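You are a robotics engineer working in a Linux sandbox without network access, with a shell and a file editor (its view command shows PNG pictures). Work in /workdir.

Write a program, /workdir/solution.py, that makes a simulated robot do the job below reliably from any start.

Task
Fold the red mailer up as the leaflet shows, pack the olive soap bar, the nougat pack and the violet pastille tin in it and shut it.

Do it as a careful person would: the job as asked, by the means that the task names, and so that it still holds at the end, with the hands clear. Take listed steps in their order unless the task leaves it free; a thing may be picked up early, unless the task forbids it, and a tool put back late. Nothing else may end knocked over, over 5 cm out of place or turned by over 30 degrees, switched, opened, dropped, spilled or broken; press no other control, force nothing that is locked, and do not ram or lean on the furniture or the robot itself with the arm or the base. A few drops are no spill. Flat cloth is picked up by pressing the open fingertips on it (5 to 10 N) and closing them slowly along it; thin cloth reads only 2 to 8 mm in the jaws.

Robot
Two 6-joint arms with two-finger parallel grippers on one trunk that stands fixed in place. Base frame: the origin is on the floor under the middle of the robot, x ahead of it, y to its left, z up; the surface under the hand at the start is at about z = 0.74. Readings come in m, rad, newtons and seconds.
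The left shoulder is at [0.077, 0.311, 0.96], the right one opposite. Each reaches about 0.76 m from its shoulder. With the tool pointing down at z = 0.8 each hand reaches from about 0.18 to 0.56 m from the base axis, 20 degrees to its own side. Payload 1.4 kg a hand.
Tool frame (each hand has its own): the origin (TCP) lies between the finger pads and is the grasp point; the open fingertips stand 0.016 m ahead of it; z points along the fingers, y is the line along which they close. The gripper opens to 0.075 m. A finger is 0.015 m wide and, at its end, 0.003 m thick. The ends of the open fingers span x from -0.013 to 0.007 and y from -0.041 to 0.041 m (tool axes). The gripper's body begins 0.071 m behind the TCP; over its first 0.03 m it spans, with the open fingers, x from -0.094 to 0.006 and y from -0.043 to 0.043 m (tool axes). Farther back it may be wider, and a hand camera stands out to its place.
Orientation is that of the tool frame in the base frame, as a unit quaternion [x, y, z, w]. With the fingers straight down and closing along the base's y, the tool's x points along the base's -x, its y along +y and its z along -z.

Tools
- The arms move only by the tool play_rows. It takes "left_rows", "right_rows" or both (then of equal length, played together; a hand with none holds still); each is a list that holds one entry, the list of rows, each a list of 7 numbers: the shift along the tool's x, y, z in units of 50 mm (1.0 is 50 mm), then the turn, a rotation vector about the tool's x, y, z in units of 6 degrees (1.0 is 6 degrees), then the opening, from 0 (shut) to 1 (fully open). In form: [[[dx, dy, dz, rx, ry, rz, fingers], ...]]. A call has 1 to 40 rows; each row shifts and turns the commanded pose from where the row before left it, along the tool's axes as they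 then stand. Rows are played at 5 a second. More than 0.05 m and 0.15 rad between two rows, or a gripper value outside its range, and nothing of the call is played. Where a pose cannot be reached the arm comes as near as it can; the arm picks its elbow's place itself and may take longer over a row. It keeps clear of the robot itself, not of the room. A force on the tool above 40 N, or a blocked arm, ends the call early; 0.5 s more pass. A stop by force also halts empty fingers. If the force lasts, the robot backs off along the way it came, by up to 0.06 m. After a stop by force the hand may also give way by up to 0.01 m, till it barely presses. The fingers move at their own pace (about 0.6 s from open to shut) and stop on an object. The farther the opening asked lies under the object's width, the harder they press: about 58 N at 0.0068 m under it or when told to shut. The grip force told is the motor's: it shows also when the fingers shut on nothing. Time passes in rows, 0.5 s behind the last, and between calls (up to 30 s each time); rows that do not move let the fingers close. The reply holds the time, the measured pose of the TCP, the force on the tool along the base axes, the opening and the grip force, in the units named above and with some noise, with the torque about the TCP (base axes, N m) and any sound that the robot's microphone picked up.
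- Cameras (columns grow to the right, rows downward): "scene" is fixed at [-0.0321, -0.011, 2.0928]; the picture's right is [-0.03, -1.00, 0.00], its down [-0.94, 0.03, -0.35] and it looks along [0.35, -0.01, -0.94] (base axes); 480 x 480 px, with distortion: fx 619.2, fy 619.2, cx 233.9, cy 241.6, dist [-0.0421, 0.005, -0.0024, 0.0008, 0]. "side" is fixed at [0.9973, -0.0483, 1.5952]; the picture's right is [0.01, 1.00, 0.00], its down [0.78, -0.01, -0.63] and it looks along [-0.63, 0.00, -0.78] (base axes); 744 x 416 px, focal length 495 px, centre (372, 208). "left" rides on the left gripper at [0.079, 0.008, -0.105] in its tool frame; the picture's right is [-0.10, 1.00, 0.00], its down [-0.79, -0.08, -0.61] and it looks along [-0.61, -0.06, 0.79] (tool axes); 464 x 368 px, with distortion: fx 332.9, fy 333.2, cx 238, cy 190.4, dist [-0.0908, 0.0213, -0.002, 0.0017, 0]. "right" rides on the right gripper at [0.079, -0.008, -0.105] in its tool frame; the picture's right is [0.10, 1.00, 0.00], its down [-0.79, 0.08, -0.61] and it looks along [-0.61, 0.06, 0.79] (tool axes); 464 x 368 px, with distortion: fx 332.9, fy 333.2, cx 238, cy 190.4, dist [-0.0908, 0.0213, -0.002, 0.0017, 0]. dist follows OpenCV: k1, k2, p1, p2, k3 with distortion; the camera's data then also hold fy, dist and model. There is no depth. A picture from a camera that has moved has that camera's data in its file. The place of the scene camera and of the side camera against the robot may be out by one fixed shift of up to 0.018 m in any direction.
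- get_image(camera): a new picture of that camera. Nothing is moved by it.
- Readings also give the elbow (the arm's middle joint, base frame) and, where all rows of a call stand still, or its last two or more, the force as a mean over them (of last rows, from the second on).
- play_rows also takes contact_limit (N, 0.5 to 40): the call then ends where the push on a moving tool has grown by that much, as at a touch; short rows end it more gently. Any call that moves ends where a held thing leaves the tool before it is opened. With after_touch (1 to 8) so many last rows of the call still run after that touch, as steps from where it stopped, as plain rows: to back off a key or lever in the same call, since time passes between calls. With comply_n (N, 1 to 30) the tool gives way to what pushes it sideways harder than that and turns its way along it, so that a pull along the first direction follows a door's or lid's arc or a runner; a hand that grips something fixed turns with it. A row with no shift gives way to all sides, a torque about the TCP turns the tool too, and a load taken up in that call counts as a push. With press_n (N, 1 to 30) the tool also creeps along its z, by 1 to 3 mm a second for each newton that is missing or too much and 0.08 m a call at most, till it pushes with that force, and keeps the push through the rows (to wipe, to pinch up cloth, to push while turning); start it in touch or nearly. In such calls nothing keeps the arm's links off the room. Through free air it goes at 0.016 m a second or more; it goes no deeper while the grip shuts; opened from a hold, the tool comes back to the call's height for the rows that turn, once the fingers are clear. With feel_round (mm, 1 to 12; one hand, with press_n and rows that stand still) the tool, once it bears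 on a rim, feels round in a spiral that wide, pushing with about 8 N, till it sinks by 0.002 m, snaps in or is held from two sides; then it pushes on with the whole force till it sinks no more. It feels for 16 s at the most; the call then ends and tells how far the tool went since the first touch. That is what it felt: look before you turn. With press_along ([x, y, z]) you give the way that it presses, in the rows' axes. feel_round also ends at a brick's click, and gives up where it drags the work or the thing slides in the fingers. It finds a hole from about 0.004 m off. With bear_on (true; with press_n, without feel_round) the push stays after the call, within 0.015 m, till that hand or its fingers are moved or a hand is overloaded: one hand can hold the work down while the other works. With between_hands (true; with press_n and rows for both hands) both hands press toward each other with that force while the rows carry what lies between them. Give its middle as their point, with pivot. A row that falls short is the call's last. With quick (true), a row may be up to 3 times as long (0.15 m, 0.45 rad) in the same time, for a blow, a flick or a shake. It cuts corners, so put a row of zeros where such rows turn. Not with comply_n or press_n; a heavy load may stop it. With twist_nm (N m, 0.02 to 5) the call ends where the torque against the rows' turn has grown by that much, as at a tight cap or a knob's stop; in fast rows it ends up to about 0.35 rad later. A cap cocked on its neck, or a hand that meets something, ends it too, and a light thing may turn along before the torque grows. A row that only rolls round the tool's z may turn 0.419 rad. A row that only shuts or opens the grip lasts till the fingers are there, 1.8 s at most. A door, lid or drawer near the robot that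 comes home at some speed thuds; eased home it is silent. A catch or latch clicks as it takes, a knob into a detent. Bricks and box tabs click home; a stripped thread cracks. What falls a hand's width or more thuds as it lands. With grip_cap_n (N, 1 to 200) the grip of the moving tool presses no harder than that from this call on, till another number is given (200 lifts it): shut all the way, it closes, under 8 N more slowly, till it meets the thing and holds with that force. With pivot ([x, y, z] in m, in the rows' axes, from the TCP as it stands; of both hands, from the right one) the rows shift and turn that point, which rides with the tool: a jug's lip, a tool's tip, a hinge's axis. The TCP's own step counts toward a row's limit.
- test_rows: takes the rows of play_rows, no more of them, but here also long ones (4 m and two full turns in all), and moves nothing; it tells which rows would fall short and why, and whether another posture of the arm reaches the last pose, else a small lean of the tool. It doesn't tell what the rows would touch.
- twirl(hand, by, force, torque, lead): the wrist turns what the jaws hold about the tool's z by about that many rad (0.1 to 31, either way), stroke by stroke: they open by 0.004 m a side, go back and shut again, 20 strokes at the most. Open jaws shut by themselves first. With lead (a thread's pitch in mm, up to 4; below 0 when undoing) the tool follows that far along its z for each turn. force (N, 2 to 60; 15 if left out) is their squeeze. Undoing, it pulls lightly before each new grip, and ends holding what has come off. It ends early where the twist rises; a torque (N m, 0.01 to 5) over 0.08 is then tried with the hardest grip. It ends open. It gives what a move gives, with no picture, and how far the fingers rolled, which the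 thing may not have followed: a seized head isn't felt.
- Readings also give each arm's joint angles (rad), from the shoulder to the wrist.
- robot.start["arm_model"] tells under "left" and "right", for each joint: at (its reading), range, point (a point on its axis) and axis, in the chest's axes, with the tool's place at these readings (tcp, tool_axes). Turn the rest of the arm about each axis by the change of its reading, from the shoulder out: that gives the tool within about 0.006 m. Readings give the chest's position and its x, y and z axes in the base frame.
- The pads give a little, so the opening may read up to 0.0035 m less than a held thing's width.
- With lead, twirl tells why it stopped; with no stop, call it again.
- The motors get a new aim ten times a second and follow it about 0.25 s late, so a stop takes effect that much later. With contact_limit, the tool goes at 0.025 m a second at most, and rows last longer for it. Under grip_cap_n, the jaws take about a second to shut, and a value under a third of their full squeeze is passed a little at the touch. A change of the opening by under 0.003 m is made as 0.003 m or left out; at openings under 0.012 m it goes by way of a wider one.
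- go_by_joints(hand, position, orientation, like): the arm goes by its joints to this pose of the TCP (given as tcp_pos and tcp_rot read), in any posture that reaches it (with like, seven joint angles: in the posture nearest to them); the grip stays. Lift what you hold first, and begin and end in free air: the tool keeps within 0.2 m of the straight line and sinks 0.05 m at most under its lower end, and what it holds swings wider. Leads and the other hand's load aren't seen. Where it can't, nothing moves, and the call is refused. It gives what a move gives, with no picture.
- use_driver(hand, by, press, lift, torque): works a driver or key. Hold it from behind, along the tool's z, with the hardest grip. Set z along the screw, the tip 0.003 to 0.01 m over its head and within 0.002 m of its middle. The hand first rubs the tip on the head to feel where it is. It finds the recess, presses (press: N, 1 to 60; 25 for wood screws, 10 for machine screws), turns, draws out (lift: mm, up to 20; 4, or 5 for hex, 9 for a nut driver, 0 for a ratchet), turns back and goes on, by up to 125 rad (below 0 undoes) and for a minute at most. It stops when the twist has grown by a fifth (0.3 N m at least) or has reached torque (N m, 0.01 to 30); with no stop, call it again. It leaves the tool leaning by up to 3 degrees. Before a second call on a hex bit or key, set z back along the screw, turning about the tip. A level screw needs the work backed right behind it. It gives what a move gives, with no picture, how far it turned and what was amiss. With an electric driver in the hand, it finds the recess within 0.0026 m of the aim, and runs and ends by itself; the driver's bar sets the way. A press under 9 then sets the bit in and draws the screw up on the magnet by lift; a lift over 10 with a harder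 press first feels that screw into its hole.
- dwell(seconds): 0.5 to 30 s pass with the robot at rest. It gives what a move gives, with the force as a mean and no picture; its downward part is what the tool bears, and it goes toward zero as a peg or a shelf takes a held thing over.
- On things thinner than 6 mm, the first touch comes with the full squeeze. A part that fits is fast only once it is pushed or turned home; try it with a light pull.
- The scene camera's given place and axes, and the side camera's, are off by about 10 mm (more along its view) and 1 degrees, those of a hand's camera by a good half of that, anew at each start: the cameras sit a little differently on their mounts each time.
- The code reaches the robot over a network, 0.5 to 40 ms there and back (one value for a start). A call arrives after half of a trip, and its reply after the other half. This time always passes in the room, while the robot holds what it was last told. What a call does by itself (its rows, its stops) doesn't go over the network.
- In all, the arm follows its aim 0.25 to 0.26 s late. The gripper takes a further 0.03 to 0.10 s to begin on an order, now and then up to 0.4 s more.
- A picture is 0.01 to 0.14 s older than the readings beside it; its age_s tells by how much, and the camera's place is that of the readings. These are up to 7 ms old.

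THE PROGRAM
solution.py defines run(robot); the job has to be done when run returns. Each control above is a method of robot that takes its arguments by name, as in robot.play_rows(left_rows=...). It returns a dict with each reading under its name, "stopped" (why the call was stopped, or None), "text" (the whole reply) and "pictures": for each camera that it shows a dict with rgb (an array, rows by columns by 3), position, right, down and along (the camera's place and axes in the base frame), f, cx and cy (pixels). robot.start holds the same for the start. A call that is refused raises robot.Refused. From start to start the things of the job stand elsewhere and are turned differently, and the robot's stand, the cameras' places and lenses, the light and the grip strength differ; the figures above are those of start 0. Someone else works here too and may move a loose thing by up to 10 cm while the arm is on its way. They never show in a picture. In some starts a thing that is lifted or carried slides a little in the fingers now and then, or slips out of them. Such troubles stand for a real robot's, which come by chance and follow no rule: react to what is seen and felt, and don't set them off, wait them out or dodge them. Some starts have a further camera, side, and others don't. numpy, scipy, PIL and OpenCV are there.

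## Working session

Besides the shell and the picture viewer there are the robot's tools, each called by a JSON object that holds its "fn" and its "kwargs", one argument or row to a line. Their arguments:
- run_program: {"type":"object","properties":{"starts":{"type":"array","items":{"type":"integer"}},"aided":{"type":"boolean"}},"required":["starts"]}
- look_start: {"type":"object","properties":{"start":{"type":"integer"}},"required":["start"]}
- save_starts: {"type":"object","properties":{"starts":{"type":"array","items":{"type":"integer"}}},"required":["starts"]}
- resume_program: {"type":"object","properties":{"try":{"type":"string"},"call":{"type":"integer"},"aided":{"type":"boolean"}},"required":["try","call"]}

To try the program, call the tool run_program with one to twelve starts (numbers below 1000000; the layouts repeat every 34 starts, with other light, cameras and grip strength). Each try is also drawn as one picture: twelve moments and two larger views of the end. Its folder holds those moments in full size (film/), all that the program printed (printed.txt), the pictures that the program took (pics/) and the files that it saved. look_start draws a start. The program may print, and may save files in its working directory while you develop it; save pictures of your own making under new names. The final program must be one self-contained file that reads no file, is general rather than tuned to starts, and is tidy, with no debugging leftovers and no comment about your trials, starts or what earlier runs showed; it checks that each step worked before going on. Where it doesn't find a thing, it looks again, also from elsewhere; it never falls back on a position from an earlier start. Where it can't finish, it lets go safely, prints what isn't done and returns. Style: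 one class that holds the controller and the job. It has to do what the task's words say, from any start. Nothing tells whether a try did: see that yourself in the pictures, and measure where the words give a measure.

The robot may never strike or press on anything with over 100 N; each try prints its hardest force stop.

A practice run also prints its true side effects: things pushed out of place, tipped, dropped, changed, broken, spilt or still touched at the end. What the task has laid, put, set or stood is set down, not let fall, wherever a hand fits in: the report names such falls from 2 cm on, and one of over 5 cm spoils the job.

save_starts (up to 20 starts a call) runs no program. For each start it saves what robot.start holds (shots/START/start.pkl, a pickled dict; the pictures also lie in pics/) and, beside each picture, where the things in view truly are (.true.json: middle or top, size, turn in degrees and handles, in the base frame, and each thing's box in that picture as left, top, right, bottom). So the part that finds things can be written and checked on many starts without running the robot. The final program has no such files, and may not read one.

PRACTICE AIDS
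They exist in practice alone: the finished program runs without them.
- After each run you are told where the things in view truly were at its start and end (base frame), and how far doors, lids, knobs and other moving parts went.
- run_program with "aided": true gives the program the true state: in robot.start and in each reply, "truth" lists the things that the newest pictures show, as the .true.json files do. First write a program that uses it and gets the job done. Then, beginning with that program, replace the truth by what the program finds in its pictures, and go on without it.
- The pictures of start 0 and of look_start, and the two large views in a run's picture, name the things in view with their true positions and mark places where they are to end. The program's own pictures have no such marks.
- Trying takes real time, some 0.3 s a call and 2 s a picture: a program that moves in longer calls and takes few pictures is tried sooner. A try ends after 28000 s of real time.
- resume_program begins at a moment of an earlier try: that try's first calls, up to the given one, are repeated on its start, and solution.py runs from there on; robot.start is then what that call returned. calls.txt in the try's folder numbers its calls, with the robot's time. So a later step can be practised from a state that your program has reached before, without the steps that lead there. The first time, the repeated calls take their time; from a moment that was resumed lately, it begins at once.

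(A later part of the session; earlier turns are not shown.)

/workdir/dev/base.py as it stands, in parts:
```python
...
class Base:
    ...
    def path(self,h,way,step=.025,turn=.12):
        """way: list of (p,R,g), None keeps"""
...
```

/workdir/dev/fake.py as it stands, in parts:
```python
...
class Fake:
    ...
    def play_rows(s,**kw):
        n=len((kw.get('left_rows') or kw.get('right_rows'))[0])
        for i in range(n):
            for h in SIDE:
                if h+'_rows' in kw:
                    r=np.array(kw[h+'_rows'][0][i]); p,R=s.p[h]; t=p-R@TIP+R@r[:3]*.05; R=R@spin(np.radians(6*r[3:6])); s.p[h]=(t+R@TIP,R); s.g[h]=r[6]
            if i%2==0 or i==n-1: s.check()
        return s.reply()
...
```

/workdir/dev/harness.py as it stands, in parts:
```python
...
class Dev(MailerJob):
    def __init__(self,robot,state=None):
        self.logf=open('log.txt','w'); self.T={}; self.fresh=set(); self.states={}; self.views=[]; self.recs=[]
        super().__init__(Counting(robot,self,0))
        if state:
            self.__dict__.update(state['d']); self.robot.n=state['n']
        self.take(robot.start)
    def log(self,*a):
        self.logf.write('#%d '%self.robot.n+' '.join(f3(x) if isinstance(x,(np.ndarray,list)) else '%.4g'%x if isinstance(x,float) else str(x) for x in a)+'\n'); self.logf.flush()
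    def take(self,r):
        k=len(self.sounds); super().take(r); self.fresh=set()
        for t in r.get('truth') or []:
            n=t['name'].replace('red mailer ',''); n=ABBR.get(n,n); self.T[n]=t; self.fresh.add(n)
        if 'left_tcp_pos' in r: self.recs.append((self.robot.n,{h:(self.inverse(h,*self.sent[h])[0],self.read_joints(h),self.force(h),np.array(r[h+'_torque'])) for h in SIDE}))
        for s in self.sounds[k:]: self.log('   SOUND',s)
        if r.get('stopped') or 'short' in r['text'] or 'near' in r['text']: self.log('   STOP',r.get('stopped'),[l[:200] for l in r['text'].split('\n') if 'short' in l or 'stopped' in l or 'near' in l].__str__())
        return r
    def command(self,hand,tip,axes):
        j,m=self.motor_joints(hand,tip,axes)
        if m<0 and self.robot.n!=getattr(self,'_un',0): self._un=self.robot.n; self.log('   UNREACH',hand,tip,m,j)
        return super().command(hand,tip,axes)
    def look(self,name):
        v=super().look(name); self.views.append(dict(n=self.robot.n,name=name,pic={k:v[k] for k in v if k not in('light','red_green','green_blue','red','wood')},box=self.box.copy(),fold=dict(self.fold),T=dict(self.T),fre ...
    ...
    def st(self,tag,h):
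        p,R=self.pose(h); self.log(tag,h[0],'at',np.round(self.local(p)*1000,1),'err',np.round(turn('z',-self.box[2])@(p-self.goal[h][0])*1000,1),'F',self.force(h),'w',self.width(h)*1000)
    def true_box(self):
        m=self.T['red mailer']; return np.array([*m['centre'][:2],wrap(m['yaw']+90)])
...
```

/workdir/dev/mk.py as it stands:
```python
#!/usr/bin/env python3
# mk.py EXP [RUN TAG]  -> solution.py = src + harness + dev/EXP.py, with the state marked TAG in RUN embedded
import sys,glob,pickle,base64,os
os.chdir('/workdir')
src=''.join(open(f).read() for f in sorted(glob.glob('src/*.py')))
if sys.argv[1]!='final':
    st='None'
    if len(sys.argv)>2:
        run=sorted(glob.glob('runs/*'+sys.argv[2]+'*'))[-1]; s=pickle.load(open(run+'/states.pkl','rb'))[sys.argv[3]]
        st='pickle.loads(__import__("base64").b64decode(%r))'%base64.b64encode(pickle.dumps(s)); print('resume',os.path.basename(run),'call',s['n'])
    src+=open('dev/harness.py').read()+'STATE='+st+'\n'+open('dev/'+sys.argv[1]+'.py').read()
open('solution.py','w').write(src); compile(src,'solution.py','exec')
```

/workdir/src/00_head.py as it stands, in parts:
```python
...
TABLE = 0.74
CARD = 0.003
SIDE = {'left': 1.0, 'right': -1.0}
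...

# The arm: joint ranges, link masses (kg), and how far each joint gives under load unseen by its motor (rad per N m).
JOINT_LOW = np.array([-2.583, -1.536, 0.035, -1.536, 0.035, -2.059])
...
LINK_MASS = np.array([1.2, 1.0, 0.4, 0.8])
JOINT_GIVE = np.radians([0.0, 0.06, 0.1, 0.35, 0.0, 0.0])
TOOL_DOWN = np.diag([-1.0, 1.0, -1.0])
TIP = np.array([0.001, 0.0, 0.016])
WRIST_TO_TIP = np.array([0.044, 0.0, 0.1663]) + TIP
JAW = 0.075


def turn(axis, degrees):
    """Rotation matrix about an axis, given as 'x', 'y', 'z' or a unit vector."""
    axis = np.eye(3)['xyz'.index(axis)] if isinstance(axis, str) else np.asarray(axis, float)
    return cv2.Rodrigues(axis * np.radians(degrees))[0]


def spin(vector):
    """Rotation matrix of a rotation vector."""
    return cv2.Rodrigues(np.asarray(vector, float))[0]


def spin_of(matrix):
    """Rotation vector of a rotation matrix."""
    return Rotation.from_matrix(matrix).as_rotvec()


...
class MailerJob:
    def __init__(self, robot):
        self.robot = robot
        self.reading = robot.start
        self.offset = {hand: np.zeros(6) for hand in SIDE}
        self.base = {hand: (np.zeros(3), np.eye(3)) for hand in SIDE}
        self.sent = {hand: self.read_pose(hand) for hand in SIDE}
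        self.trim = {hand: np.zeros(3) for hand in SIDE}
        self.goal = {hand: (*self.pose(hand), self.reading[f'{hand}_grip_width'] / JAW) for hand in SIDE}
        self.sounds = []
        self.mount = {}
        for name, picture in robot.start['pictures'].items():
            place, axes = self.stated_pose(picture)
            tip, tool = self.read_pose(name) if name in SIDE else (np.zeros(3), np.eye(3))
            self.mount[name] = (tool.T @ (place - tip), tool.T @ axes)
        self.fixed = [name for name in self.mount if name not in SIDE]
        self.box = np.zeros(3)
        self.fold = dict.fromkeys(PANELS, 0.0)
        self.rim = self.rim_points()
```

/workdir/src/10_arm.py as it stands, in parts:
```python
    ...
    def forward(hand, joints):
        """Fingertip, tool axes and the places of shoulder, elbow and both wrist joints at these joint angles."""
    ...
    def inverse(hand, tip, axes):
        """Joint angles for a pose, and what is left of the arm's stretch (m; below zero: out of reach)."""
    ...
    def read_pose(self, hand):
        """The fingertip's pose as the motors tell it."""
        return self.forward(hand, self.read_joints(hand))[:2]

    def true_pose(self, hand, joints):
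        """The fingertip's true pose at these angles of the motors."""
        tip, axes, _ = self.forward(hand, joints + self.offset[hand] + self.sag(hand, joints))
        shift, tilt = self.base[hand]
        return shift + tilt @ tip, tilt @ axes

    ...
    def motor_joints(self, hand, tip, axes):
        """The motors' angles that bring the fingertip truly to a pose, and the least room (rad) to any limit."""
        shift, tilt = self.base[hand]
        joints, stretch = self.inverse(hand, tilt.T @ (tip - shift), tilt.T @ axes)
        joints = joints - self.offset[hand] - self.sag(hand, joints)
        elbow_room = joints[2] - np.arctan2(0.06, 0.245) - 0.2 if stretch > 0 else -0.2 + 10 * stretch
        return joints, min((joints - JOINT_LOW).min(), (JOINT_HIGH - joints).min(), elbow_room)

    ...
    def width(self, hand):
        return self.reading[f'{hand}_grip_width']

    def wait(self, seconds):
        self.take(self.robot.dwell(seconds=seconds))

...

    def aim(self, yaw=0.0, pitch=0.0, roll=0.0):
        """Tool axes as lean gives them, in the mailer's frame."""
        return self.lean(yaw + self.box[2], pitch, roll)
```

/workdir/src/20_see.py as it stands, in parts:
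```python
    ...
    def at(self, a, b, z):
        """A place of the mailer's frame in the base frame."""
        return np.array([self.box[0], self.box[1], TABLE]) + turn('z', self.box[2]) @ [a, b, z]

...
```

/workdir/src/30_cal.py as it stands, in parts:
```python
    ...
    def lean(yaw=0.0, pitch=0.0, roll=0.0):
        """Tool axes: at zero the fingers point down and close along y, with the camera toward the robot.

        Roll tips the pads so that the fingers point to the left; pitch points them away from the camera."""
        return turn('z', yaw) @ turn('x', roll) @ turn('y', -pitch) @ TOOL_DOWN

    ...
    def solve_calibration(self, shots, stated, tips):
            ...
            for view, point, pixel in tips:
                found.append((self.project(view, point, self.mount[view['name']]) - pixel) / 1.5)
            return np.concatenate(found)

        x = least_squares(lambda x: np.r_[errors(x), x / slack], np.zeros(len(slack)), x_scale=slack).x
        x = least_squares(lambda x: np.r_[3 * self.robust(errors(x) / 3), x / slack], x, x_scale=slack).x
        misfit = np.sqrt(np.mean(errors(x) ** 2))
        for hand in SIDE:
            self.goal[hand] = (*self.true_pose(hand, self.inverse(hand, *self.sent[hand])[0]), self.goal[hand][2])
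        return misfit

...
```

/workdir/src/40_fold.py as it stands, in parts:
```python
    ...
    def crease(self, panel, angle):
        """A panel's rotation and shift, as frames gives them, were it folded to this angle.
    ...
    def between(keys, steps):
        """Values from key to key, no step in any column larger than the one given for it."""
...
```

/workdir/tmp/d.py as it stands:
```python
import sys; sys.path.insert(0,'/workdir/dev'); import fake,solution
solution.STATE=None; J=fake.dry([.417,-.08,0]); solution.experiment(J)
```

{"fn": "resume_program", "kwargs": {
  "try": "015_start6",
  "call": 31,
  "aided": true
}}

```text
start 6: the program ran to its end; ended at 197 s after 99 calls; force stops 3, the hardest at 40 N; side effects: none; picture: runs/026_start6/film.png
truly, at the start (base frame, m): red mailer middle [0.417, -0.08, 0.741], turned -90.0 degrees; olive soap bar middle [0.566, 0.16, 0.748], turned -23.0 degrees; red mailer inside top [0.421, -0.08, 0.743], turned -90.0 degrees; nougat pack middle [0.536, -0.344, 0.748], turned -64.0 degrees; violet pastille tin middle [0.382, 0.238, 0.748], turned -32.0 degrees; red mailer right front ear middle [0.333, -0.194, 0.741], turned to -0.0 degrees (shut 90.0, open 0.0); red mailer front wall middle [0.332, -0.08, 0.741], turned to 0.0 degrees (shut 90.0, open 0.0); red mailer left front ear middle [0.333, 0.034, 0.741], turned to -0.0 degrees (shut 90.0, open 0.0); red mailer right outer wall middle [0.417, -0.205, 0.741], turned to -0.0 degrees (shut 90.0, open 0.0); red mailer right wall top middle [0.417, -0.24, 0.741], turned to 0.0 degrees (shut 90.0, open 0.0); red mailer left wall top middle [0.417, 0.08, 0.741], turned to 0.0 degrees (shut 90.0, open 0.0); red mailer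 left inner wall middle [0.417, 0.114, 0.741], turned to 0.0 degrees (shut 90.0, open 0.0); red mailer left outer wall middle [0.417, 0.045, 0.741], turned to -0.0 degrees (shut 90.0, open 0.0); red mailer right inner wall middle [0.417, -0.274, 0.741], turned to 0.0 degrees (shut 90.0, open 0.0); red mailer right back ear middle [0.501, -0.194, 0.741], turned to 0.0 degrees (shut 90.0, open 0.0); red mailer back wall middle [0.503, -0.08, 0.741], turned to -0.0 degrees (shut 90.0, open 0.0)
truly, at the end (base frame, m): red mailer middle [0.487, -0.112, 0.742], turned -92.0 degrees; olive soap bar middle [0.566, 0.16, 0.748], turned -23.0 degrees; red mailer inside top [0.491, -0.113, 0.743], turned -92.0 degrees; nougat pack middle [0.544, -0.354, 0.748], turned -51.0 degrees; violet pastille tin middle [0.382, 0.238, 0.748], turned -32.0 degrees; small tower leg middle [0.299, -0.414, 0.766], turned -90.0 degrees; small tower leg middle [0.305, -0.483, 0.766], turned 90.0 degrees; tower arch middle [0.368, -0.435, 0.762], turned -90.0 degrees; small tower leg middle [0.299, -0.546, 0.766], turned 0.0 degrees; tower arch middle [0.368, -0.52, 0.762], turned -90.0 degrees; tower arch middle [0.42, -0.435, 0.762], turned -90.0 degrees; small tower leg middle [0.299, -0.603, 0.766], turned -90.0 degrees; tower arch middle [0.42, -0.52, 0.762], turned -90.0 degrees; large tower leg middle [0.497, -0.431, 0.773], turned 180.0 degrees; narrow tower shaft middle [0.34, -0.66, 0.761], turned -90.0 degrees; large tower leg middle [0.487, -0.517, 0.773], turned -90.0 degrees
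truly, parts that move: red mailer right front ear turns from 90 (shut) to 0 (open) degrees: -0 at the start, -0 to -0 on the way, 0 at the end; red mailer front wall turns from 90 (shut) to 0 (open) degrees: 0 at the start, 0 to 0.1 on the way, 0.1 at the end; red mailer left front ear turns from 90 (shut) to 0 (open) degrees: -0 at the start, -0 to 0.1 on the way, 0 at the end; red mailer right outer wall turns from 90 (shut) to 0 (open) degrees: -0 at the start, -0 to 0.2 on the way, 0 at the end; red mailer right wall top turns from 90 (shut) to 0 (open) degrees: 0 at the start, 0 to 0.2 on the way, 0.2 at the end; red mailer left wall top turns from 90 (shut) to 0 (open) degrees: 0 at the start, 0 to 0 on the way, 0 at the end; red mailer left inner wall turns from 90 (shut) to 0 (open) degrees: 0 at the start, 0 to 0 on the way, 0 at the end; red mailer left outer wall turns from 90 (shut) to 0 (open) degrees: -0 at the start, -0 to -0 on the way, 0 at the end
```

```bash
cd /workdir && dev/lg | grep -v '^#[0-9]* = ' | head -30 | cut -c1-130; cat > tmp/k.py <<'E'
import sys,pickle,numpy as np
sys.path.insert(0,'/workdir'); import solution as S; from solution import *
np.set_printoptions(precision=3,suppress=True,linewidth=160)
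recs=pickle.load(open(sys.argv[1]+'/recs.pkl','rb'))
def jac(h,q):
    p,R,_=MailerJob.forward(h,q); t=p-R@TIP; Jm=np.zeros((6,6))
    for i in range(6):
        d=np.zeros(6); d[i]=1e-6; p2,R2,_=MailerJob.forward(h,q+d); Jm[:3,i]=(p2-R2@TIP-t)/1e-6; Jm[3:,i]=spin_of(R2@R.T)/1e-6
    return Jm
for h in SIDE:
    D=[];T=[]
    for n,r in recs:
        qc,qm,F,M=r[h]; D.append(qm-qc); T.append(jac(h,qm).T@np.r_[F,M])
    D=np.array(D);T=np.array(T)
    for i in range(6):
        A=np.c_[D[:,i],np.ones(len(D))]; ok=np.abs(D[:,i])<.3
        for _ in range(3):
            c=np.linalg.lstsq(A[ok],T[ok,i],rcond=None)[0]; e=A@c-T[:,i]; ok=np.abs(e)<2.5*e[ok].std()
        print(h,i,'K',c,'rms',e[ok].std().round(3),'range',D[:,i].min().round(3),D[:,i].max().round(3),T[:,i].min().round(2),T[:,i].max().round(2))
E
python3 tmp/k.py runs/026_start6
```

```text
== runs/026_start6
#32 UNREACH left [.4154 -.0798 .8] -.3102 [.7943 1.375 .2341 1.416 1.571 .7565]
#33 UNREACH left [.4154 -.0798 .763] -.2539 [.7952 1.445 .234 1.346 1.571 .7574]
#34 UNREACH left [.4154 -.0798 .756] -.2462 [.7954 1.458 .234 1.333 1.571 .7576]
#35 UNREACH left [.4154 -.0798 .7205] -.2212 [.7962 1.526 .234 1.265 1.571 .7585]
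#36 STOP stopped in row 2 (left hand): the force on the tool passed its limit at 40 N (the readings are from after the stop); the 
#36 UNREACH left [.3964 -.0629 .731] -.1205 [.7847 1.474 .3197 1.321 1.529 .7417]
#37 STOP stopped in row 4 (left hand): the force on the tool passed its limit at 40 N (the readings are from after the stop); the 
#37 [0, 0, -.045] l at [-13.9 12.4 4.1] err [0 0 0] F [.8 -.7 -2.9] w 60
#37 UNREACH left [.4057 -.0691 .7375] -.1205 [.7811 1.457 .3197 1.292 1.531 .7391]
#38 STOP stopped in row 5 (left hand): the force on the tool passed its limit at 40 N (the readings are from after the stop); the 
#38 [.015, 0, -.045] l at [2.7 -1.5 5.8] err [0 0 0] F [-1.2 .5 1.1] w 60
#39 [-.015, 0, -.045] l at [-23.2 17.2 -18.3] err [-8.2 17.3 23.7] F [5.7 -3.1 12.5] w 60.2
#40 [0, .015, -.045] l at [-1.5 3.5 1.9] err [-1.4 -11.5 43.9] F [.4 -1.8 17.1] w 60
#40 UNREACH left [.4154 -.0948 .698] -.2222 [.7994 1.571 .2339 1.179 1.521 .7604]
#41 [0, -.015, -.045] l at [21.3 -25.7 25.3] err [21.2 -10.7 67.3] F [-8 10.3 23.3] w 60
#42 [0, 0, -.045] l at [9.4 -11.9 15.2] err [9.4 -11.9 57.2] F [1.9 -1.3 21.5] w 60
#43 UNREACH left [.4154 -.0798 .8] -.2092 [.7771 1.373 .234 1.378 1.52 .7381]
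#50 [0, 0, -.045] l at [8.7 18.6 1.2] err [8.7 -11.4 43.2] F [-3.9 5 16.2] w 0
#51 [.015, 0, -.045] l at [16.9 16.2 .9] err [1.9 -13.8 42.9] F [-2.1 2.8 14] w 0
#52 [-.015, 0, -.045] l at [13.3 11.5 2.7] err [28.3 -18.5 44.7] F [1.6 2.3 14.4] w 0
#53 [0, .015, -.045] l at [16.7 16.8 2.3] err [16.7 -28.2 44.3] F [-4 2.9 11.3] w 0
#54 [0, -.015, -.045] l at [18.4 4.7 1.4] err [18.4 -10.3 43.4] F [-3.4 6.3 12.7] w 0
#55 [0, 0, -.045] l at [19.3 6.1 2] err [19.3 -23.9 44] F [0 .8 11.6] w 0
#62 [0, 0, -.045] l at [-12.4 -16.7 -1.2] err [7.6 -16.7 40.8] F [-3.9 5.3 10] w 0
#63 [.015, 0, -.045] l at [-5.3 -20.6 -1.8] err [-.3 -20.6 40.2] F [-5.4 5.4 9.7] w 0
#64 [-.015, 0, -.045] l at [-7.9 -22.9 -.1] err [27.1 -22.9 41.9] F [3.7 1.5 9.5] w 0
#65 [0, .015, -.045] l at [-4.6 -18.6 .2] err [15.4 -33.6 42.2] F [-2.9 -.6 7.9] w 0
#66 [0, -.015, -.045] l at [-3.1 -31.1 -.8] err [16.9 -16.1 41.2] F [-4 6.4 9.5] w 0
#67 [0, 0, -.045] l at [-1.7 -29.9 .8] err [18.3 -29.9 42.8] F [1.9 -1.7 7.5] w 0
left 0 K [55.298  0.203] rms 0.242 range -0.019 0.023 -2.06 2.52
left 1 K [85.723  0.328] rms 0.555 range -0.237 0.012 -10.66 1.71
left 2 K [ 9.507 -0.651] rms 0.795 range -0.093 0.243 -5.37 3.01
left 3 K [ 4.151 -0.079] rms 0.383 range -0.117 0.151 -2.2 5.32
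left 4 K [12.176 -0.084] rms 0.141 range -0.096 0.073 -1.38 0.79
left 5 K [12.217  0.06 ] rms 0.051 range -0.028 0.027 -0.7 0.42
right 0 K [52.555 -0.024] rms 0.294 range -0.042 0.027 -2.54 2.51
right 1 K [75.658 -0.467] rms 0.265 range -0.104 0.019 -8.7 0.86
right 2 K [54.074  0.283] rms 0.45 range -0.052 0.015 -3.91 1.55
right 3 K [13.739  0.017] rms 0.216 range -0.079 0.185 -2.34 2.69
right 4 K [10.231 -0.048] rms 0.146 range -0.127 0.084 -1.5 0.7
right 5 K [ 7.186 -0.034] rms 0.059 range -0.035 0.043 -0.47 0.4
```

```bash
cd /workdir && dev/lg | grep -v 'UNREACH\|STOP' | paste - - | sed 's/#[0-9]* = M//; s/t0//' | tail -42 | cut -c1-150; sed -i 's/    for n,r in recs:/    for n,r in recs[13:]:/' tmp/k.py; python3 tmp/k.py runs/026_start6 | head -6
```

```text
 [.429 -.095 .741] 0  	#51 [.015, 0, -.045] l at [16.9 16.2 .9] err [1.9 -13.8 42.9] F [-2.1 2.8 14] w 0
 [.435 -.1 .741] 0  	#52 [-.015, 0, -.045] l at [13.3 11.5 2.7] err [28.3 -18.5 44.7] F [1.6 2.3 14.4] w 0
 [.435 -.1 .741] 0  	#53 [0, .015, -.045] l at [16.7 16.8 2.3] err [16.7 -28.2 44.3] F [-4 2.9 11.3] w 0
 [.435 -.1 .741] 0  	#54 [0, -.015, -.045] l at [18.4 4.7 1.4] err [18.4 -10.3 43.4] F [-3.4 6.3 12.7] w 0
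 [.44 -.107 .741] 0  	#55 [0, 0, -.045] l at [19.3 6.1 2] err [19.3 -23.9 44] F [0 .8 11.6] w 0
 [.44 -.107 .741] 0  	#62 [0, 0, -.045] l at [-12.4 -16.7 -1.2] err [7.6 -16.7 40.8] F [-3.9 5.3 10] w 0
 [.444 -.119 .741] 1  	#63 [.015, 0, -.045] l at [-5.3 -20.6 -1.8] err [-.3 -20.6 40.2] F [-5.4 5.4 9.7] w 0
 [.45 -.124 .741] 0  	#64 [-.015, 0, -.045] l at [-7.9 -22.9 -.1] err [27.1 -22.9 41.9] F [3.7 1.5 9.5] w 0
 [.45 -.124 .741] 0  	#65 [0, .015, -.045] l at [-4.6 -18.6 .2] err [15.4 -33.6 42.2] F [-2.9 -.6 7.9] w 0
 [.45 -.124 .741] 0  	#66 [0, -.015, -.045] l at [-3.1 -31.1 -.8] err [16.9 -16.1 41.2] F [-4 6.4 9.5] w 0
 [.453 -.132 .741] 0  	#67 [0, 0, -.045] l at [-1.7 -29.9 .8] err [18.3 -29.9 42.8] F [1.9 -1.7 7.5] w 0
 [.453 -.132 .741] 0  	#72 [0, 0, -.045] l at [-22 -8.8 1.9] err [8 -8.8 43.9] F [-7.6 8.1 15.2] w 59.7
 [.454 -.13 .741] -1  	#73 [.015, 0, -.045] l at [-13 -14.1 2.1] err [2 -14.4 44.1] F [-10.6 6 19.3] w 60
 [.461 -.135 .741] -1  	#74 [-.015, 0, -.045] l at [-16.9 -18.5 3.1] err [28.1 -18.2 45.1] F [1 .1 11.2] w 60
 [.462 -.135 .741] -1  	#75 [0, .015, -.045] l at [-14.1 -15 3.6] err [16.1 -30 45.6] F [-1.8 -1.7 11.7] w 59.7
 [.462 -.135 .741] -1  	#76 [0, -.015, -.045] l at [-12.5 -20.1 1.7] err [17.2 -5.1 43.7] F [-4.7 5.1 10.3] w 60
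 [.463 -.138 .741] -1  	#77 [0, 0, -.045] l at [-12.9 -19.6 3] err [17.1 -19.6 45] F [-1.6 -2.2 11.6] w 59.7
 [.463 -.138 .741] -1  	#87 [0, 0, -.045] r at [1.7 1.4 2.8] err [1.7 1.4 44.8] F [-6.8 -4.8 15.5] w 59.7
 [.459 -.135 .741] -1  	#88 [.015, 0, -.045] r at [2.9 -.7 2.8] err [-12.1 -1 44.8] F [-6 -.8 15.3] w 59.7
 [.459 -.135 .741] -1  	#89 [-.015, 0, -.045] r at [1.4 1.6 3.5] err [16.4 1.9 45.5] F [1.9 .6 16.6] w 60
 [.459 -.135 .741] -1  	#90 [0, .015, -.045] r at [1.1 2.9 3.4] err [1.4 -12.1 45.4] F [-5.4 -6.3 15.1] w 59.5
 [.459 -.135 .741] -1  	#91 [0, -.015, -.045] r at [2.9 -1.5 3.9] err [2.6 13.5 45.9] F [1.7 3.6 17] w 59.7
 [.459 -.135 .741] -1  	#92 [0, 0, -.045] r at [2.1 .9 2.7] err [2.1 .9 44.7] F [-3.7 -1.2 15.3] w 60
 [.459 -.135 .741] -1  	#98 [0, 0, -.045] r at [.5 -30.1 5.1] err [.5 -.1 47.1] F [-9.3 -6.9 24.3] w 0
 [.459 -.135 .741] -1  	#99 [.015, 0, -.045] r at [1.3 -30 5.2] err [-13.7 -.3 47.2] F [-10.1 -6.4 23.5] w 0
 [.459 -.135 .741] -1  	#100 [-.015, 0, -.045] r at [-.2 -29.8 5.5] err [14.8 .5 47.5] F [-3.4 -7 24.2] w 0
 [.459 -.135 .741] -1  	#101 [0, .015, -.045] r at [.1 -28.7 4.9] err [.4 -13.7 46.9] F [-7.4 -9 25.8] w 0
 [.459 -.135 .741] -1  	#102 [0, -.015, -.045] r at [.6 -31.2 5.1] err [.3 13.8 47.1] F [-4.1 -2.4 21.7] w 0
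 [.459 -.135 .741] -1  	#103 [0, 0, -.045] r at [.3 -30.3 4.9] err [.3 -.3 46.9] F [-7.3 -7.5 23.8] w 0
 [.459 -.135 .741] -1  	#111 [0, 0, -.045] r at [-12.9 8.7 3] err [7.1 8.7 45] F [-5 -3.4 13.2] w 0
 [.463 -.127 .741] -2  	#112 [.015, 0, -.045] r at [-12 8.6 3.1] err [-7 8.4 45.1] F [-6.8 -4.8 14.3] w 0
 [.463 -.127 .741] -2  	#113 [-.015, 0, -.045] r at [-13.5 8.8 3] err [21.5 9 45] F [2.3 -4.8 12.7] w 0
 [.463 -.127 .741] -2  	#114 [0, .015, -.045] r at [-8.3 20.5 3.7] err [12 5.5 45.7] F [-4.3 -6.2 11.3] w 0
 [.466 -.116 .741] -2  	#115 [0, -.015, -.045] r at [-7.5 15.5 2.5] err [12.2 30.5 44.5] F [.2 3.5 8.6] w 0
 [.466 -.117 .741] -2  	#116 [0, 0, -.045] r at [-8.3 18 2.4] err [11.7 18 44.4] F [-.2 -.8 10.9] w 0
 [.466 -.117 .741] -2  	#122 [0, 0, -.045] r at [-9.1 9 5.8] err [20.9 9 47.8] F [-11.7 -4 27.2] w 60
 [.48 -.116 .741] -2  	#123 [.015, 0, -.045] r at [3.4 13.3 5.5] err [18.4 12.8 47.5] F [-13.4 -1.2 24.7] w 60
 [.489 -.113 .741] -2  	#124 [-.015, 0, -.045] r at [2.7 13.3 6.6] err [47.6 13.9 48.6] F [-3.8 .7 18.7] w 60.2
 [.489 -.113 .741] -2  	#125 [0, .015, -.045] r at [4.3 19.4 5.5] err [34.9 4.4 47.5] F [-11.5 -7.7 20.9] w 60
 [.492 -.11 .741] -2  	#126 [0, -.015, -.045] r at [6 15.1 8] err [35.5 30.1 50] F [-6.9 3.9 18.6] w 60
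 [.492 -.11 .741] -2  	#127 [0, 0, -.045] r at [5.2 16.7 6.3] err [35.2 16.7 48.3] F [-8.4 -.6 19.6] w 60
 [.492 -.11 .741] -2  	
left 0 K [56.453  0.241] rms 0.217 range -0.019 0.023 -2.06 2.52
left 1 K [78.672  0.339] rms 0.322 range -0.079 0.012 -8.13 1.71
left 2 K [51.015 -0.511] rms 0.504 range -0.051 0.015 -4.08 2.74
left 3 K [14.659 -0.01 ] rms 0.281 range -0.072 0.071 -1.47 2.35
left 4 K [12.195 -0.085] rms 0.141 range -0.096 0.073 -1.38 0.79
left 5 K [12.837  0.064] rms 0.05 range -0.028 0.027 -0.48 0.42
```

```bash
cd /workdir && python3 - <<'E'
import re
s=open('src/00_head.py').read()
s=s.replace("# The arm: joint ranges, link masses (kg), and how far each joint gives under load unseen by its motor (rad per N m).",
"# The arm: joint ranges, link masses (kg), the motors' stiffness (N m per rad), and how far each joint gives under load\n# unseen by its motor (rad per N m).")
s=s.replace("JOINT_GIVE =","JOINT_STIFFNESS = np.array([55.0, 78.0, 54.0, 14.0, 11.5, 11.5])\nJOINT_GIVE =")
s=s.replace("JAW = 0.075\n","JAW = 0.075\nFREE = np.zeros(3)\nUP = np.array([0.0, 0.0, 1.0])\n")
s=s.replace("self.reading[f'{hand}_grip_width'] / JAW) for hand in SIDE}","self.width(hand) / JAW, FREE) for hand in SIDE}")
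open('src/00_head.py','w').write(s)
s=open('src/10_arm.py').read()
a=s.index("    def command(self"); b=s.index("    def aim(self")
s=s[:a]+'''    def command(self, hand, tip, axes, force):
        """The pose to ask of the soft motors so that the fingertip truly comes to this one and pushes with a force."""
        joints = self.motor_joints(hand, tip + self.trim[hand], axes)[0]
        if np.any(force):
            tip = self.forward(hand, joints)[0]
            torque = np.array([(self.forward(hand, joints + 1e-5 * unit)[0] - tip) @ force for unit in np.eye(6)]) / 1e-5
            joints = joints + torque * (1 / JOINT_STIFFNESS + JOINT_GIVE)
        return self.forward(hand, joints)[:2]

    def play(self, paths, **options):
        """Plays a list of poses (tip, axes, opening, force) for each hand, one a row. False if it stopped early."""
        count = max(map(len, paths.values()))
        pace = 3 if options.get('quick') else 1
        rows = {hand: [] for hand in paths}
        for index in range(count):
            steps = {}
            for hand, path in paths.items():
                self.goal[hand] = tip, axes, _, force = (*path[min(index, len(path) - 1)], FREE)[:4]
                (was_tip, was_axes), (tip, axes) = self.sent[hand], self.command(hand, tip, axes, force)
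                steps[hand] = (was_axes.T @ (tip - axes @ TIP - was_tip + was_axes @ TIP), spin_of(was_axes.T @ axes))
                self.sent[hand] = (tip, axes)
            parts = 1 + int(max(max(np.linalg.norm(shift) / 0.048, np.linalg.norm(rotation) / 0.145)
                                for shift, rotation in steps.values()) / pace)
            for hand, (shift, rotation) in steps.items():
                rows[hand] += [[*(spin(-rotation * part / parts) @ shift / parts / 0.05).tolist(),
                                *(np.degrees(rotation) / parts / 6).tolist(), float(np.clip(self.goal[hand][2], 0, 1))]
                               for part in range(parts)]
        for first in range(0, len(rows[hand]), 40):
            reply = self.take(self.robot.play_rows(**{f'{hand}_rows': [rows[hand][first:first + 40]] for hand in rows},
                                                   **options))
            if reply['stopped'] or 'out of reach' in reply['text']:
                for hand in rows:
                    self.sent[hand] = self.read_pose(hand)
                    self.goal[hand] = (*self.pose(hand), self.goal[hand][2], FREE)
                return False
        return True

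    def line(self, hand, way, step=0.02, swing=6.0):
        """Poses along straight lines through the way's poses; None, or a part left out, keeps what was."""
        tip, axes, opening, force = self.goal[hand]
        path = []
        for pose in way:
            to_tip, to_axes, to_opening, to_force = (
                old if new is None else new for old, new in itertools.zip_longest((tip, axes, opening, force), pose))
            rotation = spin_of(axes.T @ to_axes)
            count = int(np.ceil(max(np.linalg.norm(to_tip - tip) / step, np.linalg.norm(to_force - force) / 4,
                                    np.degrees(np.linalg.norm(rotation)) / swing, 1) - 1e-6))
            path += [(tip + (to_tip - tip) * t, axes @ spin(rotation * t), opening + (to_opening - opening) * t,
                      force + (to_force - force) * t) for t in np.arange(1, count + 1) / count]
            tip, axes, opening, force = np.array(to_tip, float), to_axes, to_opening, np.array(to_force, float)
        return path

    def move(self, hand, *way, step=0.02, **options):
        return self.play({hand: self.line(hand, way, step)}, **options)

    def shift(self, hand, by, step=0.02):
        """Eases off any force and moves the hand straight."""
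        return self.move(hand, (None, None, None, FREE), (self.goal[hand][0] + by,), step=step)

    def grip(self, hand, opening, **options):
        tip, axes, _, force = self.goal[hand]
        return self.play({hand: [(tip, axes, opening, force)] * 2}, **options)

    def sweep(self, hand, start, end):
        """Poses between two, evenly in the joints, so that no joint passes its limit on the way."""
        first, last = (self.motor_joints(hand, *pose[:2])[0] for pose in (start, end))
        poses = [self.true_pose(hand, first + (last - first) * t) for t in np.linspace(0, 1, 21)]
        pace = max(max(np.linalg.norm(b[0] - a[0]) / 0.04, np.linalg.norm(spin_of(a[1].T @ b[1])) / 0.13)
                   for a, b in zip(poses, poses[1:]))
        return [(*self.true_pose(hand, first + (last - first) * t), start[2] + (end[2] - start[2]) * t)
                for t in np.linspace(0, 1, int(20 * pace) + 2)[1:]]

    def settle(self, hand, within=0.0012):
        """In free air: trims the command till the hand has truly come to its goal."""
        for _ in range(3):
            miss = self.goal[hand][0] - self.pose(hand)[0]
            if np.linalg.norm(miss) < within or np.linalg.norm(miss) > 0.025:
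                return
            self.trim[hand] = np.clip(self.trim[hand] + miss, -0.015, 0.015)
            self.play({hand: [self.goal[hand]]})

    def park(self, *hands):
        self.play({hand: self.sweep(hand, self.goal[hand],
                                    (np.array([0.25, 0.44 * SIDE[hand], 0.97]), TOOL_DOWN, 1.0))
                   for hand in hands})

    def travel(self, hand, pose, height=0.13, approach=0.03):
        """Up to a clear height, across on the hand's own side, and down to a pose."""
        tip, axes, opening, _ = self.goal[hand]
        raised = (np.array([tip[0], tip[1], max(tip[2], TABLE + height)]), axes, opening, FREE)
        over = np.array([pose[0][0], pose[0][1], max(pose[0][2], TABLE + height)])
        beside = (over + [0, SIDE[hand] * min(0.1, np.linalg.norm(over - raised[0]) / 2), 0], *pose[1:3], FREE)
        path = self.line(hand, [(None, None, None, FREE), raised], approach) + self.sweep(hand, raised, beside)
        self.goal[hand] = beside
        return self.play({hand: path + self.line(hand, [(over,), pose], approach)})

'''+s[b:]
s=s.replace("        return self.lean(yaw + self.box[2], pitch, roll)\n","        return self.lean(yaw + self.box[2], pitch, roll)\n\n")
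open('src/10_arm.py','w').write(s)
s=open('src/30_cal.py').read()
s=s.replace("self.goal[hand] = (*self.true_pose(hand, self.inverse(hand, *self.sent[hand])[0]), self.goal[hand][2])","self.goal[hand] = (*self.true_pose(hand, self.inverse(hand, *self.sent[hand])[0]), *self.goal[hand][2:])")
open('src/30_cal.py','w').write(s)
s=open('dev/harness.py').read()
s=s.replace("def command(self,hand,tip,axes):","def command(self,hand,tip,axes,force):").replace("super().command(hand,tip,axes)","super().command(hand,tip,axes,force)")
s=s.replace("self.robot.n=state['n']","self.robot.n=state['n']; self.goal={h:(*g,FREE)[:4] for h,g in self.goal.items()}")
s=s.replace("'F',self.force(h)","'F',np.round(turn('z',-self.box[2])@self.force(h),0)")
open('dev/harness.py','w').write(s)
E
cat > dev/x8.py <<'E'
def tilt(J): 
    m=J.T['red mailer']; return '%.0f%s'%((m['centre'][2]-.7415)/.054*57.3,'' if 'red mailer' in J.fresh else '?')
def experiment(J):
    J.look('scene'); o='right'; h='left'; s=1
    for (F,roll0,yaw0,pitch1,quick,up) in [(6,12,18,42,0,8),(4,12,18,42,0,8),(9,12,18,42,0,8),(6,25,18,42,0,8),(6,3,18,42,0,8),(6,12,18,42,1,8),(6,12,30,42,0,8),(6,12,18,50,0,9),(6,12,10,42,0,7),(3,12,18,42,1,8)]:
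        if not hasattr(J,'dry'): J.look('scene'); J.box=J.true_box()
        inward=turn('z',J.box[2])[:,0]
        J.travel(o,(J.at(.092,0,.015),J.aim(90,30,6),0.),height=.03); J.settle(o,.003)
        J.move(o,(J.at(.092,0,CARD),),(None,None,None,-18*UP),step=.006)
        def P(angle,da,dz,f,fz,op,yaw,pitch,roll):
            fr,og=J.crease('floor',angle); R=J.aim(-90*s+yaw*s,pitch,roll*s); A=og+fr@[-.1172+da,.045*s,0]+[0,0,dz]
            ac=R[:,1]*np.sign(R[:,1]@fr@[1,0,1])
            return (A+.010*R[:,0]+op*JAW/2*ac,R,op,f*fr[:,0]+fz*UP)
        c=(.55,yaw0,-2,roll0)
        J.travel(h,P(0,-.008,.008,0,0,*c),height=.03); J.settle(h)
        J.move(h,P(0,-.008,-.0015,0,-3,*c),P(0,0,-.0015,1,-2.5,*c),step=.004)
        J.play({h:J.line(h,[P(0,0,-.0015,F/2,-2.5,*c),P(0,0,-.0015,F,-2,*c)]),o:J.line(o,[(None,None,None,-18*UP-F/4*inward),(None,None,None,-18*UP-F/2*inward)])}); J.st('push',h)
        K=[(0,0,-.0015,F,0,*c),(up/2,0,0,F,1,*c),(up,0,0,F,1,.55,yaw0,pitch1/3,roll0),(up,0,0,F,1,.55,yaw0,pitch1,roll0),(up,0,0,F,1,.45,-4,pitch1,38)]
        st=18 if quick else 7.5
        J.play({h:[P(*k) for k in J.between(K,[4,1,1,9,9,1,st,st,st])]},**({'quick':True} if quick else {})); J.st('under',h); J.look('side'); t1=tilt(J) if not hasattr(J,'dry') else 0
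        K=[K[-1],(up,0,0,1,1,.45,0,pitch1,45),(up,.006,-.003,0,1,.45,0,pitch1,50)]
        J.play({h:[P(*k) for k in J.between(K,[4,.003,1,2,9,1,7,7,7])],o:J.line(o,[(None,None,None,-18*UP)])}); J.wait(1.); J.look('side'); J.st('eased',h)
        if not hasattr(J,'dry'): J.log('RESULT',(F,roll0,yaw0,pitch1,quick,up),t1,tilt(J),np.round((J.true_box()-J.box)*[1000,1000,1],1))
        J.shift(h,-.035*inward); J.shift(o,.015*UP)
E
python3 dev/mk.py x8 015 cal; python3 tmp/d.py | grep = | head
```

```text
resume 015_start6 call 31
push table=-20 
under table=-20 
eased plat=-4 table=-13 
push plat=-31 table=-18 
under table=-18 
eased plat=-4 table=-13 
push arms=28 plat=-31 table=-23 finger/body
under arms=33 table=-23 finger/body
eased plat=-4 table=-18 
push plat=-31 table=-20 
```

```bash
cd /workdir && python3 - <<'E'
s=open('dev/harness.py').read()
s=s.replace("super().command(hand,tip,axes,force)","super().command(hand,tip,axes,FREE if hasattr(self,'dry') else force)")
open('dev/harness.py','w').write(s)
E
python3 dev/mk.py x8 015 cal; python3 tmp/d.py | grep = | head -12
```

```text
resume 015_start6 call 31
under plat=33 
eased plat=-6 
push plat=-31 table=9 
under plat=33 
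eased plat=-6 
push plat=-31 table=9 
under plat=33 
eased plat=-6 
push plat=-31 table=8 
under plat=33 
eased plat=-6 
push plat=-31 table=8 
```

```bash
cd /workdir && sed -i 's/(up,0,0,1,1,.45,0,pitch1,45),(up,.006,-.003,0,1,.45,0,pitch1,50)/(up,0,0,1,1,.45,0,pitch1,40),(up,.006,-.003,0,1,.45,0,pitch1,42)/; s/J.shift(h,-.035\*inward); J.shift/J.move(h,P(up,-.02,0,0,0,.55,0,20,12)); J.shift/' dev/x8.py; python3 dev/mk.py x8 015 cal; python3 tmp/d.py | grep = | head -6
```

```text
resume 015_start6 call 31
under plat=33 
eased plat=18 
push plat=30 
under plat=33 
eased plat=18 
push plat=30 
```

{"fn": "resume_program", "kwargs": {
  "try": "015_start6",
  "call": 31,
  "aided": true
}}

```text
start 6: the program ran to its end; ended at 212 s after 142 calls; force stops 2, the hardest at 65 N; side effects: gift mailer back is still touched; picture: runs/027_start6/film.png
truly, at the start (base frame, m): red mailer middle [0.417, -0.08, 0.741], turned -90.0 degrees; olive soap bar middle [0.566, 0.16, 0.748], turned -23.0 degrees; red mailer inside top [0.421, -0.08, 0.743], turned -90.0 degrees; nougat pack middle [0.536, -0.344, 0.748], turned -64.0 degrees; violet pastille tin middle [0.382, 0.238, 0.748], turned -32.0 degrees; red mailer right front ear middle [0.333, -0.194, 0.741], turned to -0.0 degrees (shut 90.0, open 0.0); red mailer front wall middle [0.332, -0.08, 0.741], turned to 0.0 degrees (shut 90.0, open 0.0); red mailer left front ear middle [0.333, 0.034, 0.741], turned to -0.0 degrees (shut 90.0, open 0.0); red mailer right outer wall middle [0.417, -0.205, 0.741], turned to -0.0 degrees (shut 90.0, open 0.0); red mailer right wall top middle [0.417, -0.24, 0.741], turned to 0.0 degrees (shut 90.0, open 0.0); red mailer left wall top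 middle [0.417, 0.08, 0.741], turned to 0.0 degrees (shut 90.0, open 0.0); red mailer left inner wall middle [0.417, 0.114, 0.741], turned to 0.0 degrees (shut 90.0, open 0.0); red mailer left outer wall middle [0.417, 0.045, 0.741], turned to -0.0 degrees (shut 90.0, open 0.0); red mailer right inner wall middle [0.417, -0.274, 0.741], turned to 0.0 degrees (shut 90.0, open 0.0); red mailer right back ear middle [0.501, -0.194, 0.741], turned to 0.0 degrees (shut 90.0, open 0.0); red mailer back wall middle [0.503, -0.08, 0.741], turned to -0.0 degrees (shut 90.0, open 0.0)
truly, at the end (base frame, m): red mailer middle [0.44, -0.066, 0.742], turned -100.0 degrees; olive soap bar middle [0.566, 0.16, 0.748], turned -23.0 degrees; red mailer inside top [0.444, -0.067, 0.743], turned -100.0 degrees; nougat pack middle [0.536, -0.344, 0.748], turned -64.0 degrees; violet pastille tin middle [0.382, 0.238, 0.748], turned -32.0 degrees; red mailer back wall middle [0.524, -0.081, 0.741], turned to 0.0 degrees (shut 90.0, open 0.0); red mailer front wall middle [0.356, -0.051, 0.742], turned to 0.7 degrees (shut 90.0, open 0.0); red mailer left front ear middle [0.377, 0.06, 0.742], turned to -0.0 degrees (shut 90.0, open 0.0); red mailer lid middle [0.607, -0.095, 0.742], turned to 0.1 degrees (shut 90.0, open 0.0); red mailer right back ear middle [0.503, -0.193, 0.742], turned to 0.2 degrees (shut 90.0, open 0.0); red mailer left back ear middle [0.542, 0.032, 0.742], turned to 0.2 degrees (shut 90.0, open 0.0); red mailer right lid wing middle [0.589, -0.199, 0.742], turned to 0.1 degrees (shut 90.0, open 0.0); red mailer left outer wall middle [0.462, 0.057, 0.742], turned to 0.2 degrees (shut 90.0, open 0.0); red mailer left lid wing middle [0.625, 0.009, 0.742],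 turned to 0.1 degrees (shut 90.0, open 0.0); red mailer right outer wall middle [0.419, -0.189, 0.742], turned to 0.2 degrees (shut 90.0, open 0.0); red mailer left wall top middle [0.467, 0.091, 0.742], turned to -0.0 degrees (shut 90.0, open 0.0)
truly, parts that move: red mailer right front ear turns from 90 (shut) to 0 (open) degrees: -0 at the start, -0 to -0 on the way, 0 at the end; red mailer front wall turns from 90 (shut) to 0 (open) degrees: 0 at the start, -0.1 to 3.7 on the way, 0.7 at the end; red mailer left front ear turns from 90 (shut) to 0 (open) degrees: -0 at the start, -0 to -0 on the way, -0 at the end; red mailer right outer wall turns from 90 (shut) to 0 (open) degrees: -0 at the start, -0 to 1.6 on the way, 0.2 at the end; red mailer right wall top turns from 90 (shut) to 0 (open) degrees: 0 at the start, 0 to 0 on the way, -0 at the end; red mailer left wall top turns from 90 (shut) to 0 (open) degrees: 0 at the start, 0 to 0 on the way, -0 at the end; red mailer left inner wall turns from 90 (shut) to 0 (open) degrees: 0 at the start, 0 to 0 on the way, 0 at the end; red mailer left outer wall turns from 90 (shut) to 0 (open) degrees: -0 at the start, -0 to 1.6 on the way, 0.2 at the end
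```

```bash
cd /workdir && dev/lg | cut -c1-150
```

```text
== runs/027_start6
#38 STOP None ['left hand out of reach, approached as far as the arm can: row 19 (row 19: the arm would meet the other arm; short by .003 m and .0 rad
#40 push l at [-98.4 68.4 7.7] err [2.8 7.7 3.1] F [-3 -4 -0] w 41.5
#41 STOP None ['left hand out of reach, approached as far as the arm can: row 1 (row 1: the arm would meet the other arm; short by .013 m and .017 rad
#41 under l at [-98.2 68.1 9.3] err [0 0 0] F [-6 0 -0] w 41.5
#45 eased l at [-80.2 51.7 18.8] err [12.4 -.7 -9.1] F [-5 4 4] w 33.5
#45 RESULT (6, 12, 18, 42, 0, 8) 1 6 [3 1 -1]
#52 STOP None ['left hand out of reach, approached as far as the arm can: row 7 (row 7: the arm would meet the other arm; short by .004 m and .105 rad
#54 push l at [-99.8 67.6 6.1] err [1.3 6.9 1.5] F [-2 -3 4] w 40
#55 STOP None ['left hand out of reach, approached as far as the arm can: row 1 (row 1: the arm would meet the other arm; short by .01 m and .017 rad)
#55 under l at [-100 67.2 8.4] err [0 0 0] F [-6 1 -1] w 40
#59 eased l at [-83 48 25.5] err [9.6 -4.4 -2.3] F [-3 1 1] w 34.3
#59 RESULT (4, 12, 18, 42, 0, 8) 1 8 [1 0 0]
#66 STOP None ['left hand out of reach, approached as far as the arm can: row 7 (row 7: the arm would meet the other arm; short by .002 m and .105 rad
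#68 STOP None ['left hand out of reach, approached as far as the arm can: row 3 (row 3: the arm would meet the other arm; short by .005 m and .017 rad
#68 push l at [-98.2 68.1 6.9] err [0 0 0] F [-9 1 1] w 40.8
#69 STOP None ['left hand out of reach, approached as far as the arm can: row 1 (row 1: the arm would meet the other arm; short by .032 m and .105 rad
#69 under l at [-98.2 68.1 6.9] err [0 0 0] F [-9 2 2] w 40.8
#71 STOP None ['left hand out of reach, approached as far as the arm can: row 1 (row 1: the arm would meet the other arm; short by .009 m and .14 rad)
#73 eased l at [-99.6 69.1 6.3] err [0 0 0] F [-8 0 2] w 34.5
#73 RESULT (9, 12, 18, 42, 0, 8) 1 1 [1 1 -1]
#74 STOP None ['left hand out of reach, approached as far as the arm can: row 1 (row 1: the arm would meet the other arm; short by .007 m and .087 rad
#78 STOP None ['right hand out of reach, approached as far as the arm can: row 1 (row 1: the arm would meet the other arm; short by .009 m and .0 rad)
#79 STOP None ['right hand out of reach, approached as far as the arm can: row 1 (row 1: the arm would meet the other arm; short by .014 m and .0 rad)
#80 STOP None ['left hand out of reach, approached as far as the arm can: row 2 (row 2: the arm would meet the other arm; short by .024 m and .0 rad)'
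#81 STOP None ['left hand out of reach, approached as far as the arm can: row 1 (row 1: the arm would meet the other arm; short by .005 m and .035 rad
#82 STOP None ['left hand out of reach, approached as far as the arm can: row 1 (row 1: the arm would meet the other arm; short by .002 m and .07 rad)
#82 push l at [-99.1 66.6 7.2] err [0 0 0] F [-5 -2 3] w 42
#83 STOP None ['left hand out of reach, approached as far as the arm can: row 1 (row 1: the arm would meet the other arm; short by .013 m and .105 rad
#83 under l at [-98.8 66.8 7.3] err [0 0 0] F [-5 -2 2] w 42
#85 STOP stopped in row 6 (left hand): the force on the tool passed its limit at 40 N (the readings are from after the stop); the commanded pose is no
#87 eased l at [-99.3 61.2 12] err [.3 .2 .1] F [-2 1 1] w 34
#87 RESULT (6, 25, 18, 42, 0, 8) 1 1 [2 2 -1]
#94 STOP None ['left hand out of reach, approached as far as the arm can: row 7 (row 7: the arm would meet the other arm; short by .005 m and .105 rad
#96 push l at [-98 66.9 3.5] err [2.7 6 2.1] F [-4 -1 1] w 41.5
#97 STOP None ['left hand out of reach, approached as far as the arm can: row 1 (row 1: the arm would meet the other arm; short by .02 m and .017 rad)
#97 under l at [-98.1 67 5.2] err [0 0 0] F [-9 3 1] w 41.5
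#99 STOP None ['left hand out of reach, approached as far as the arm can: row 1 (row 1: the arm would meet the other arm; short by .007 m and .122 rad
#101 eased l at [-100.5 67.1 3.7] err [-.3 -.2 -.1] F [-7 1 2] w 34
#101 RESULT (6, 3, 18, 42, 0, 8) 1 -1 [1 0 0]
#102 STOP None ['left hand out of reach, approached as far as the arm can: row 1 (row 1: the arm would meet the other arm; short by .007 m and .087 ra
#103 STOP None ['right hand out of reach, approached as far as the arm can: row 1 (row 1: the arm would meet the other arm; short by .007 m and .0 rad
#105 STOP None ['right hand out of reach, approached as far as the arm can: row 1 (row 1: the arm would meet the other arm; short by .008 m and .0 rad
#106 STOP None ['right hand out of reach, approached as far as the arm can: row 1 (row 1: the arm would meet the other arm; short by .011 m and .0 rad
#107 STOP None ['left hand out of reach, approached as far as the arm can: row 2 (row 2: the arm would meet the other arm; short by .027 m and .0 rad)
#109 STOP None ['left hand out of reach, approached as far as the arm can: row 1 (row 1: the arm would meet the other arm; short by .01 m and .035 rad
#109 push l at [-98 66.7 6.1] err [0 0 0] F [-7 0 6] w 41.5
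#110 STOP None ['left hand out of reach, approached as far as the arm can: row 1 (row 1: the arm would meet the other arm; short by .048 m and .14 rad
#110 under l at [-98 66.7 6.1] err [0 0 0] F [-8 0 6] w 41.5
#112 STOP None ['left hand out of reach, approached as far as the arm can: row 1 (row 1: the arm would meet the other arm; short by .007 m and .122 ra
#114 eased l at [-100.2 66.3 5.3] err [0 0 0] F [-6 -1 6] w 34
#114 RESULT (6, 12, 18, 42, 1, 8) 1 1 [0 0 0]
#115 STOP None ['left hand out of reach, approached as far as the arm can: row 1 (row 1: the arm would meet the other arm; short by .006 m and .087 ra
#116 STOP None ['right hand out of reach, approached as far as the arm can: row 1 (row 1: the arm would meet the other arm; short by .006 m and .0 rad
#118 STOP None ['right hand out of reach, approached as far as the arm can: row 1 (row 1: the arm would meet the other arm; short by .007 m and .0 rad
#119 STOP None ['right hand out of reach, approached as far as the arm can: row 1 (row 1: the arm would meet the other arm; short by .01 m and .0 rad)
#120 STOP None ['left hand out of reach, approached as far as the arm can: row 2 (row 2: the arm would meet the other arm; short by .027 m and .0 rad)
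#122 STOP None ['left hand out of reach, approached as far as the arm can: row 1 (row 1: the arm would meet the other arm; short by .013 m and .035 ra
#122 push l at [-100.5 69.7 5.7] err [0 0 0] F [-10 4 9] w 41.3
#123 STOP None ['left hand out of reach, approached as far as the arm can: row 1 (row 1: the arm would meet the other arm; short by .044 m and .14 rad
#123 under l at [-100.5 69.7 5.7] err [0 0 0] F [-7 3 9] w 41.3
#125 STOP None ['left hand out of reach, approached as far as the arm can: row 1 (row 1: the arm would meet the other arm; short by .006 m and .14 rad
#127 eased l at [-103.6 68.3 4.8] err [0 0 0] F [-8 1 9] w 34.5
#127 RESULT (6, 12, 30, 42, 0, 8) 1 1 [1 0 0]
#128 STOP None ['left hand out of reach, approached as far as the arm can: row 1 (row 1: the arm would meet the other arm; short by .005 m and .105 ra
#129 STOP None ['right hand out of reach, approached as far as the arm can: row 1 (row 1: the arm would meet the other arm; short by .007 m and .0 rad
#131 STOP None ['right hand out of reach, approached as far as the arm can: row 1 (row 1: the arm would meet the other arm; short by .006 m and .0 rad
#132 STOP None ['right hand out of reach, approached as far as the arm can: row 1 (row 1: the arm would meet the other arm; short by .012 m and .0 rad
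#133 STOP None ['left hand out of reach, approached as far as the arm can: row 2 (row 2: the arm would meet the other arm; short by .025 m and .0 rad)
#135 STOP None ['left hand out of reach, approached as far as the arm can: row 1 (row 1: the arm would meet the other arm; short by .007 m and .017 ra
#135 push l at [-97.6 66.7 5.1] err [0 0 0] F [-8 3 11] w 42
#136 STOP None ['left hand out of reach, approached as far as the arm can: row 1 (row 1: the arm would meet the other arm; short by .039 m and .122 ra
#136 under l at [-97.6 66.7 5.1] err [0 0 0] F [-8 2 11] w 42
#138 STOP stopped in row 7 (right hand): the arm was blocked (hand on something outside); the commanded pose is now the measured one ['stopped in row 
#140 eased l at [-85.2 31 16.7] err [.8 .8 .4] F [1 -1 3] w 34
#140 RESULT (6, 12, 18, 50, 0, 9) 1 1 [14 11 -6]
#151 STOP None ['left hand out of reach, approached as far as the arm can: row 2 (row 2: the arm would meet the other arm; short by .006 m and .017 ra
#151 push l at [-97.6 62.9 7] err [0 0 0] F [-8 3 3] w 41.3
#152 STOP None ['left hand out of reach, approached as far as the arm can: row 1 (row 1: the arm would meet the other arm; short by .025 m and .07 rad
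#152 under l at [-98.2 63.3 6.5] err [0 0 0] F [-5 1 1] w 41.3
#154 STOP stopped in row 10 (left hand): the force on the tool passed its limit at 65 N (the readings are from after the stop); the commanded pose is 
#156 eased l at [-96.8 54 15.9] err [.5 .2 .2] F [-0 -1 1] w 34.3
#156 RESULT (6, 12, 10, 42, 0, 7) 1 4 [1 0 0]
#166 push l at [-104.6 65.5 6.4] err [-3.4 4.8 1.7] F [-3 0 3] w 40.5
#167 STOP None ['left hand out of reach, approached as far as the arm can: row 1 (row 1: the arm would meet the other arm; short by .003 m and .0 rad)
#167 under l at [-103.8 65.7 11.8] err [0 0 0] F [-2 -2 -3] w 40.5
#171 eased l at [-88.3 41.9 25.3] err [4.2 -10.5 -2.5] F [-3 2 2] w 33.8
#171 RESULT (3, 12, 18, 42, 1, 8) 2 8 [-3 -1 -1]
```

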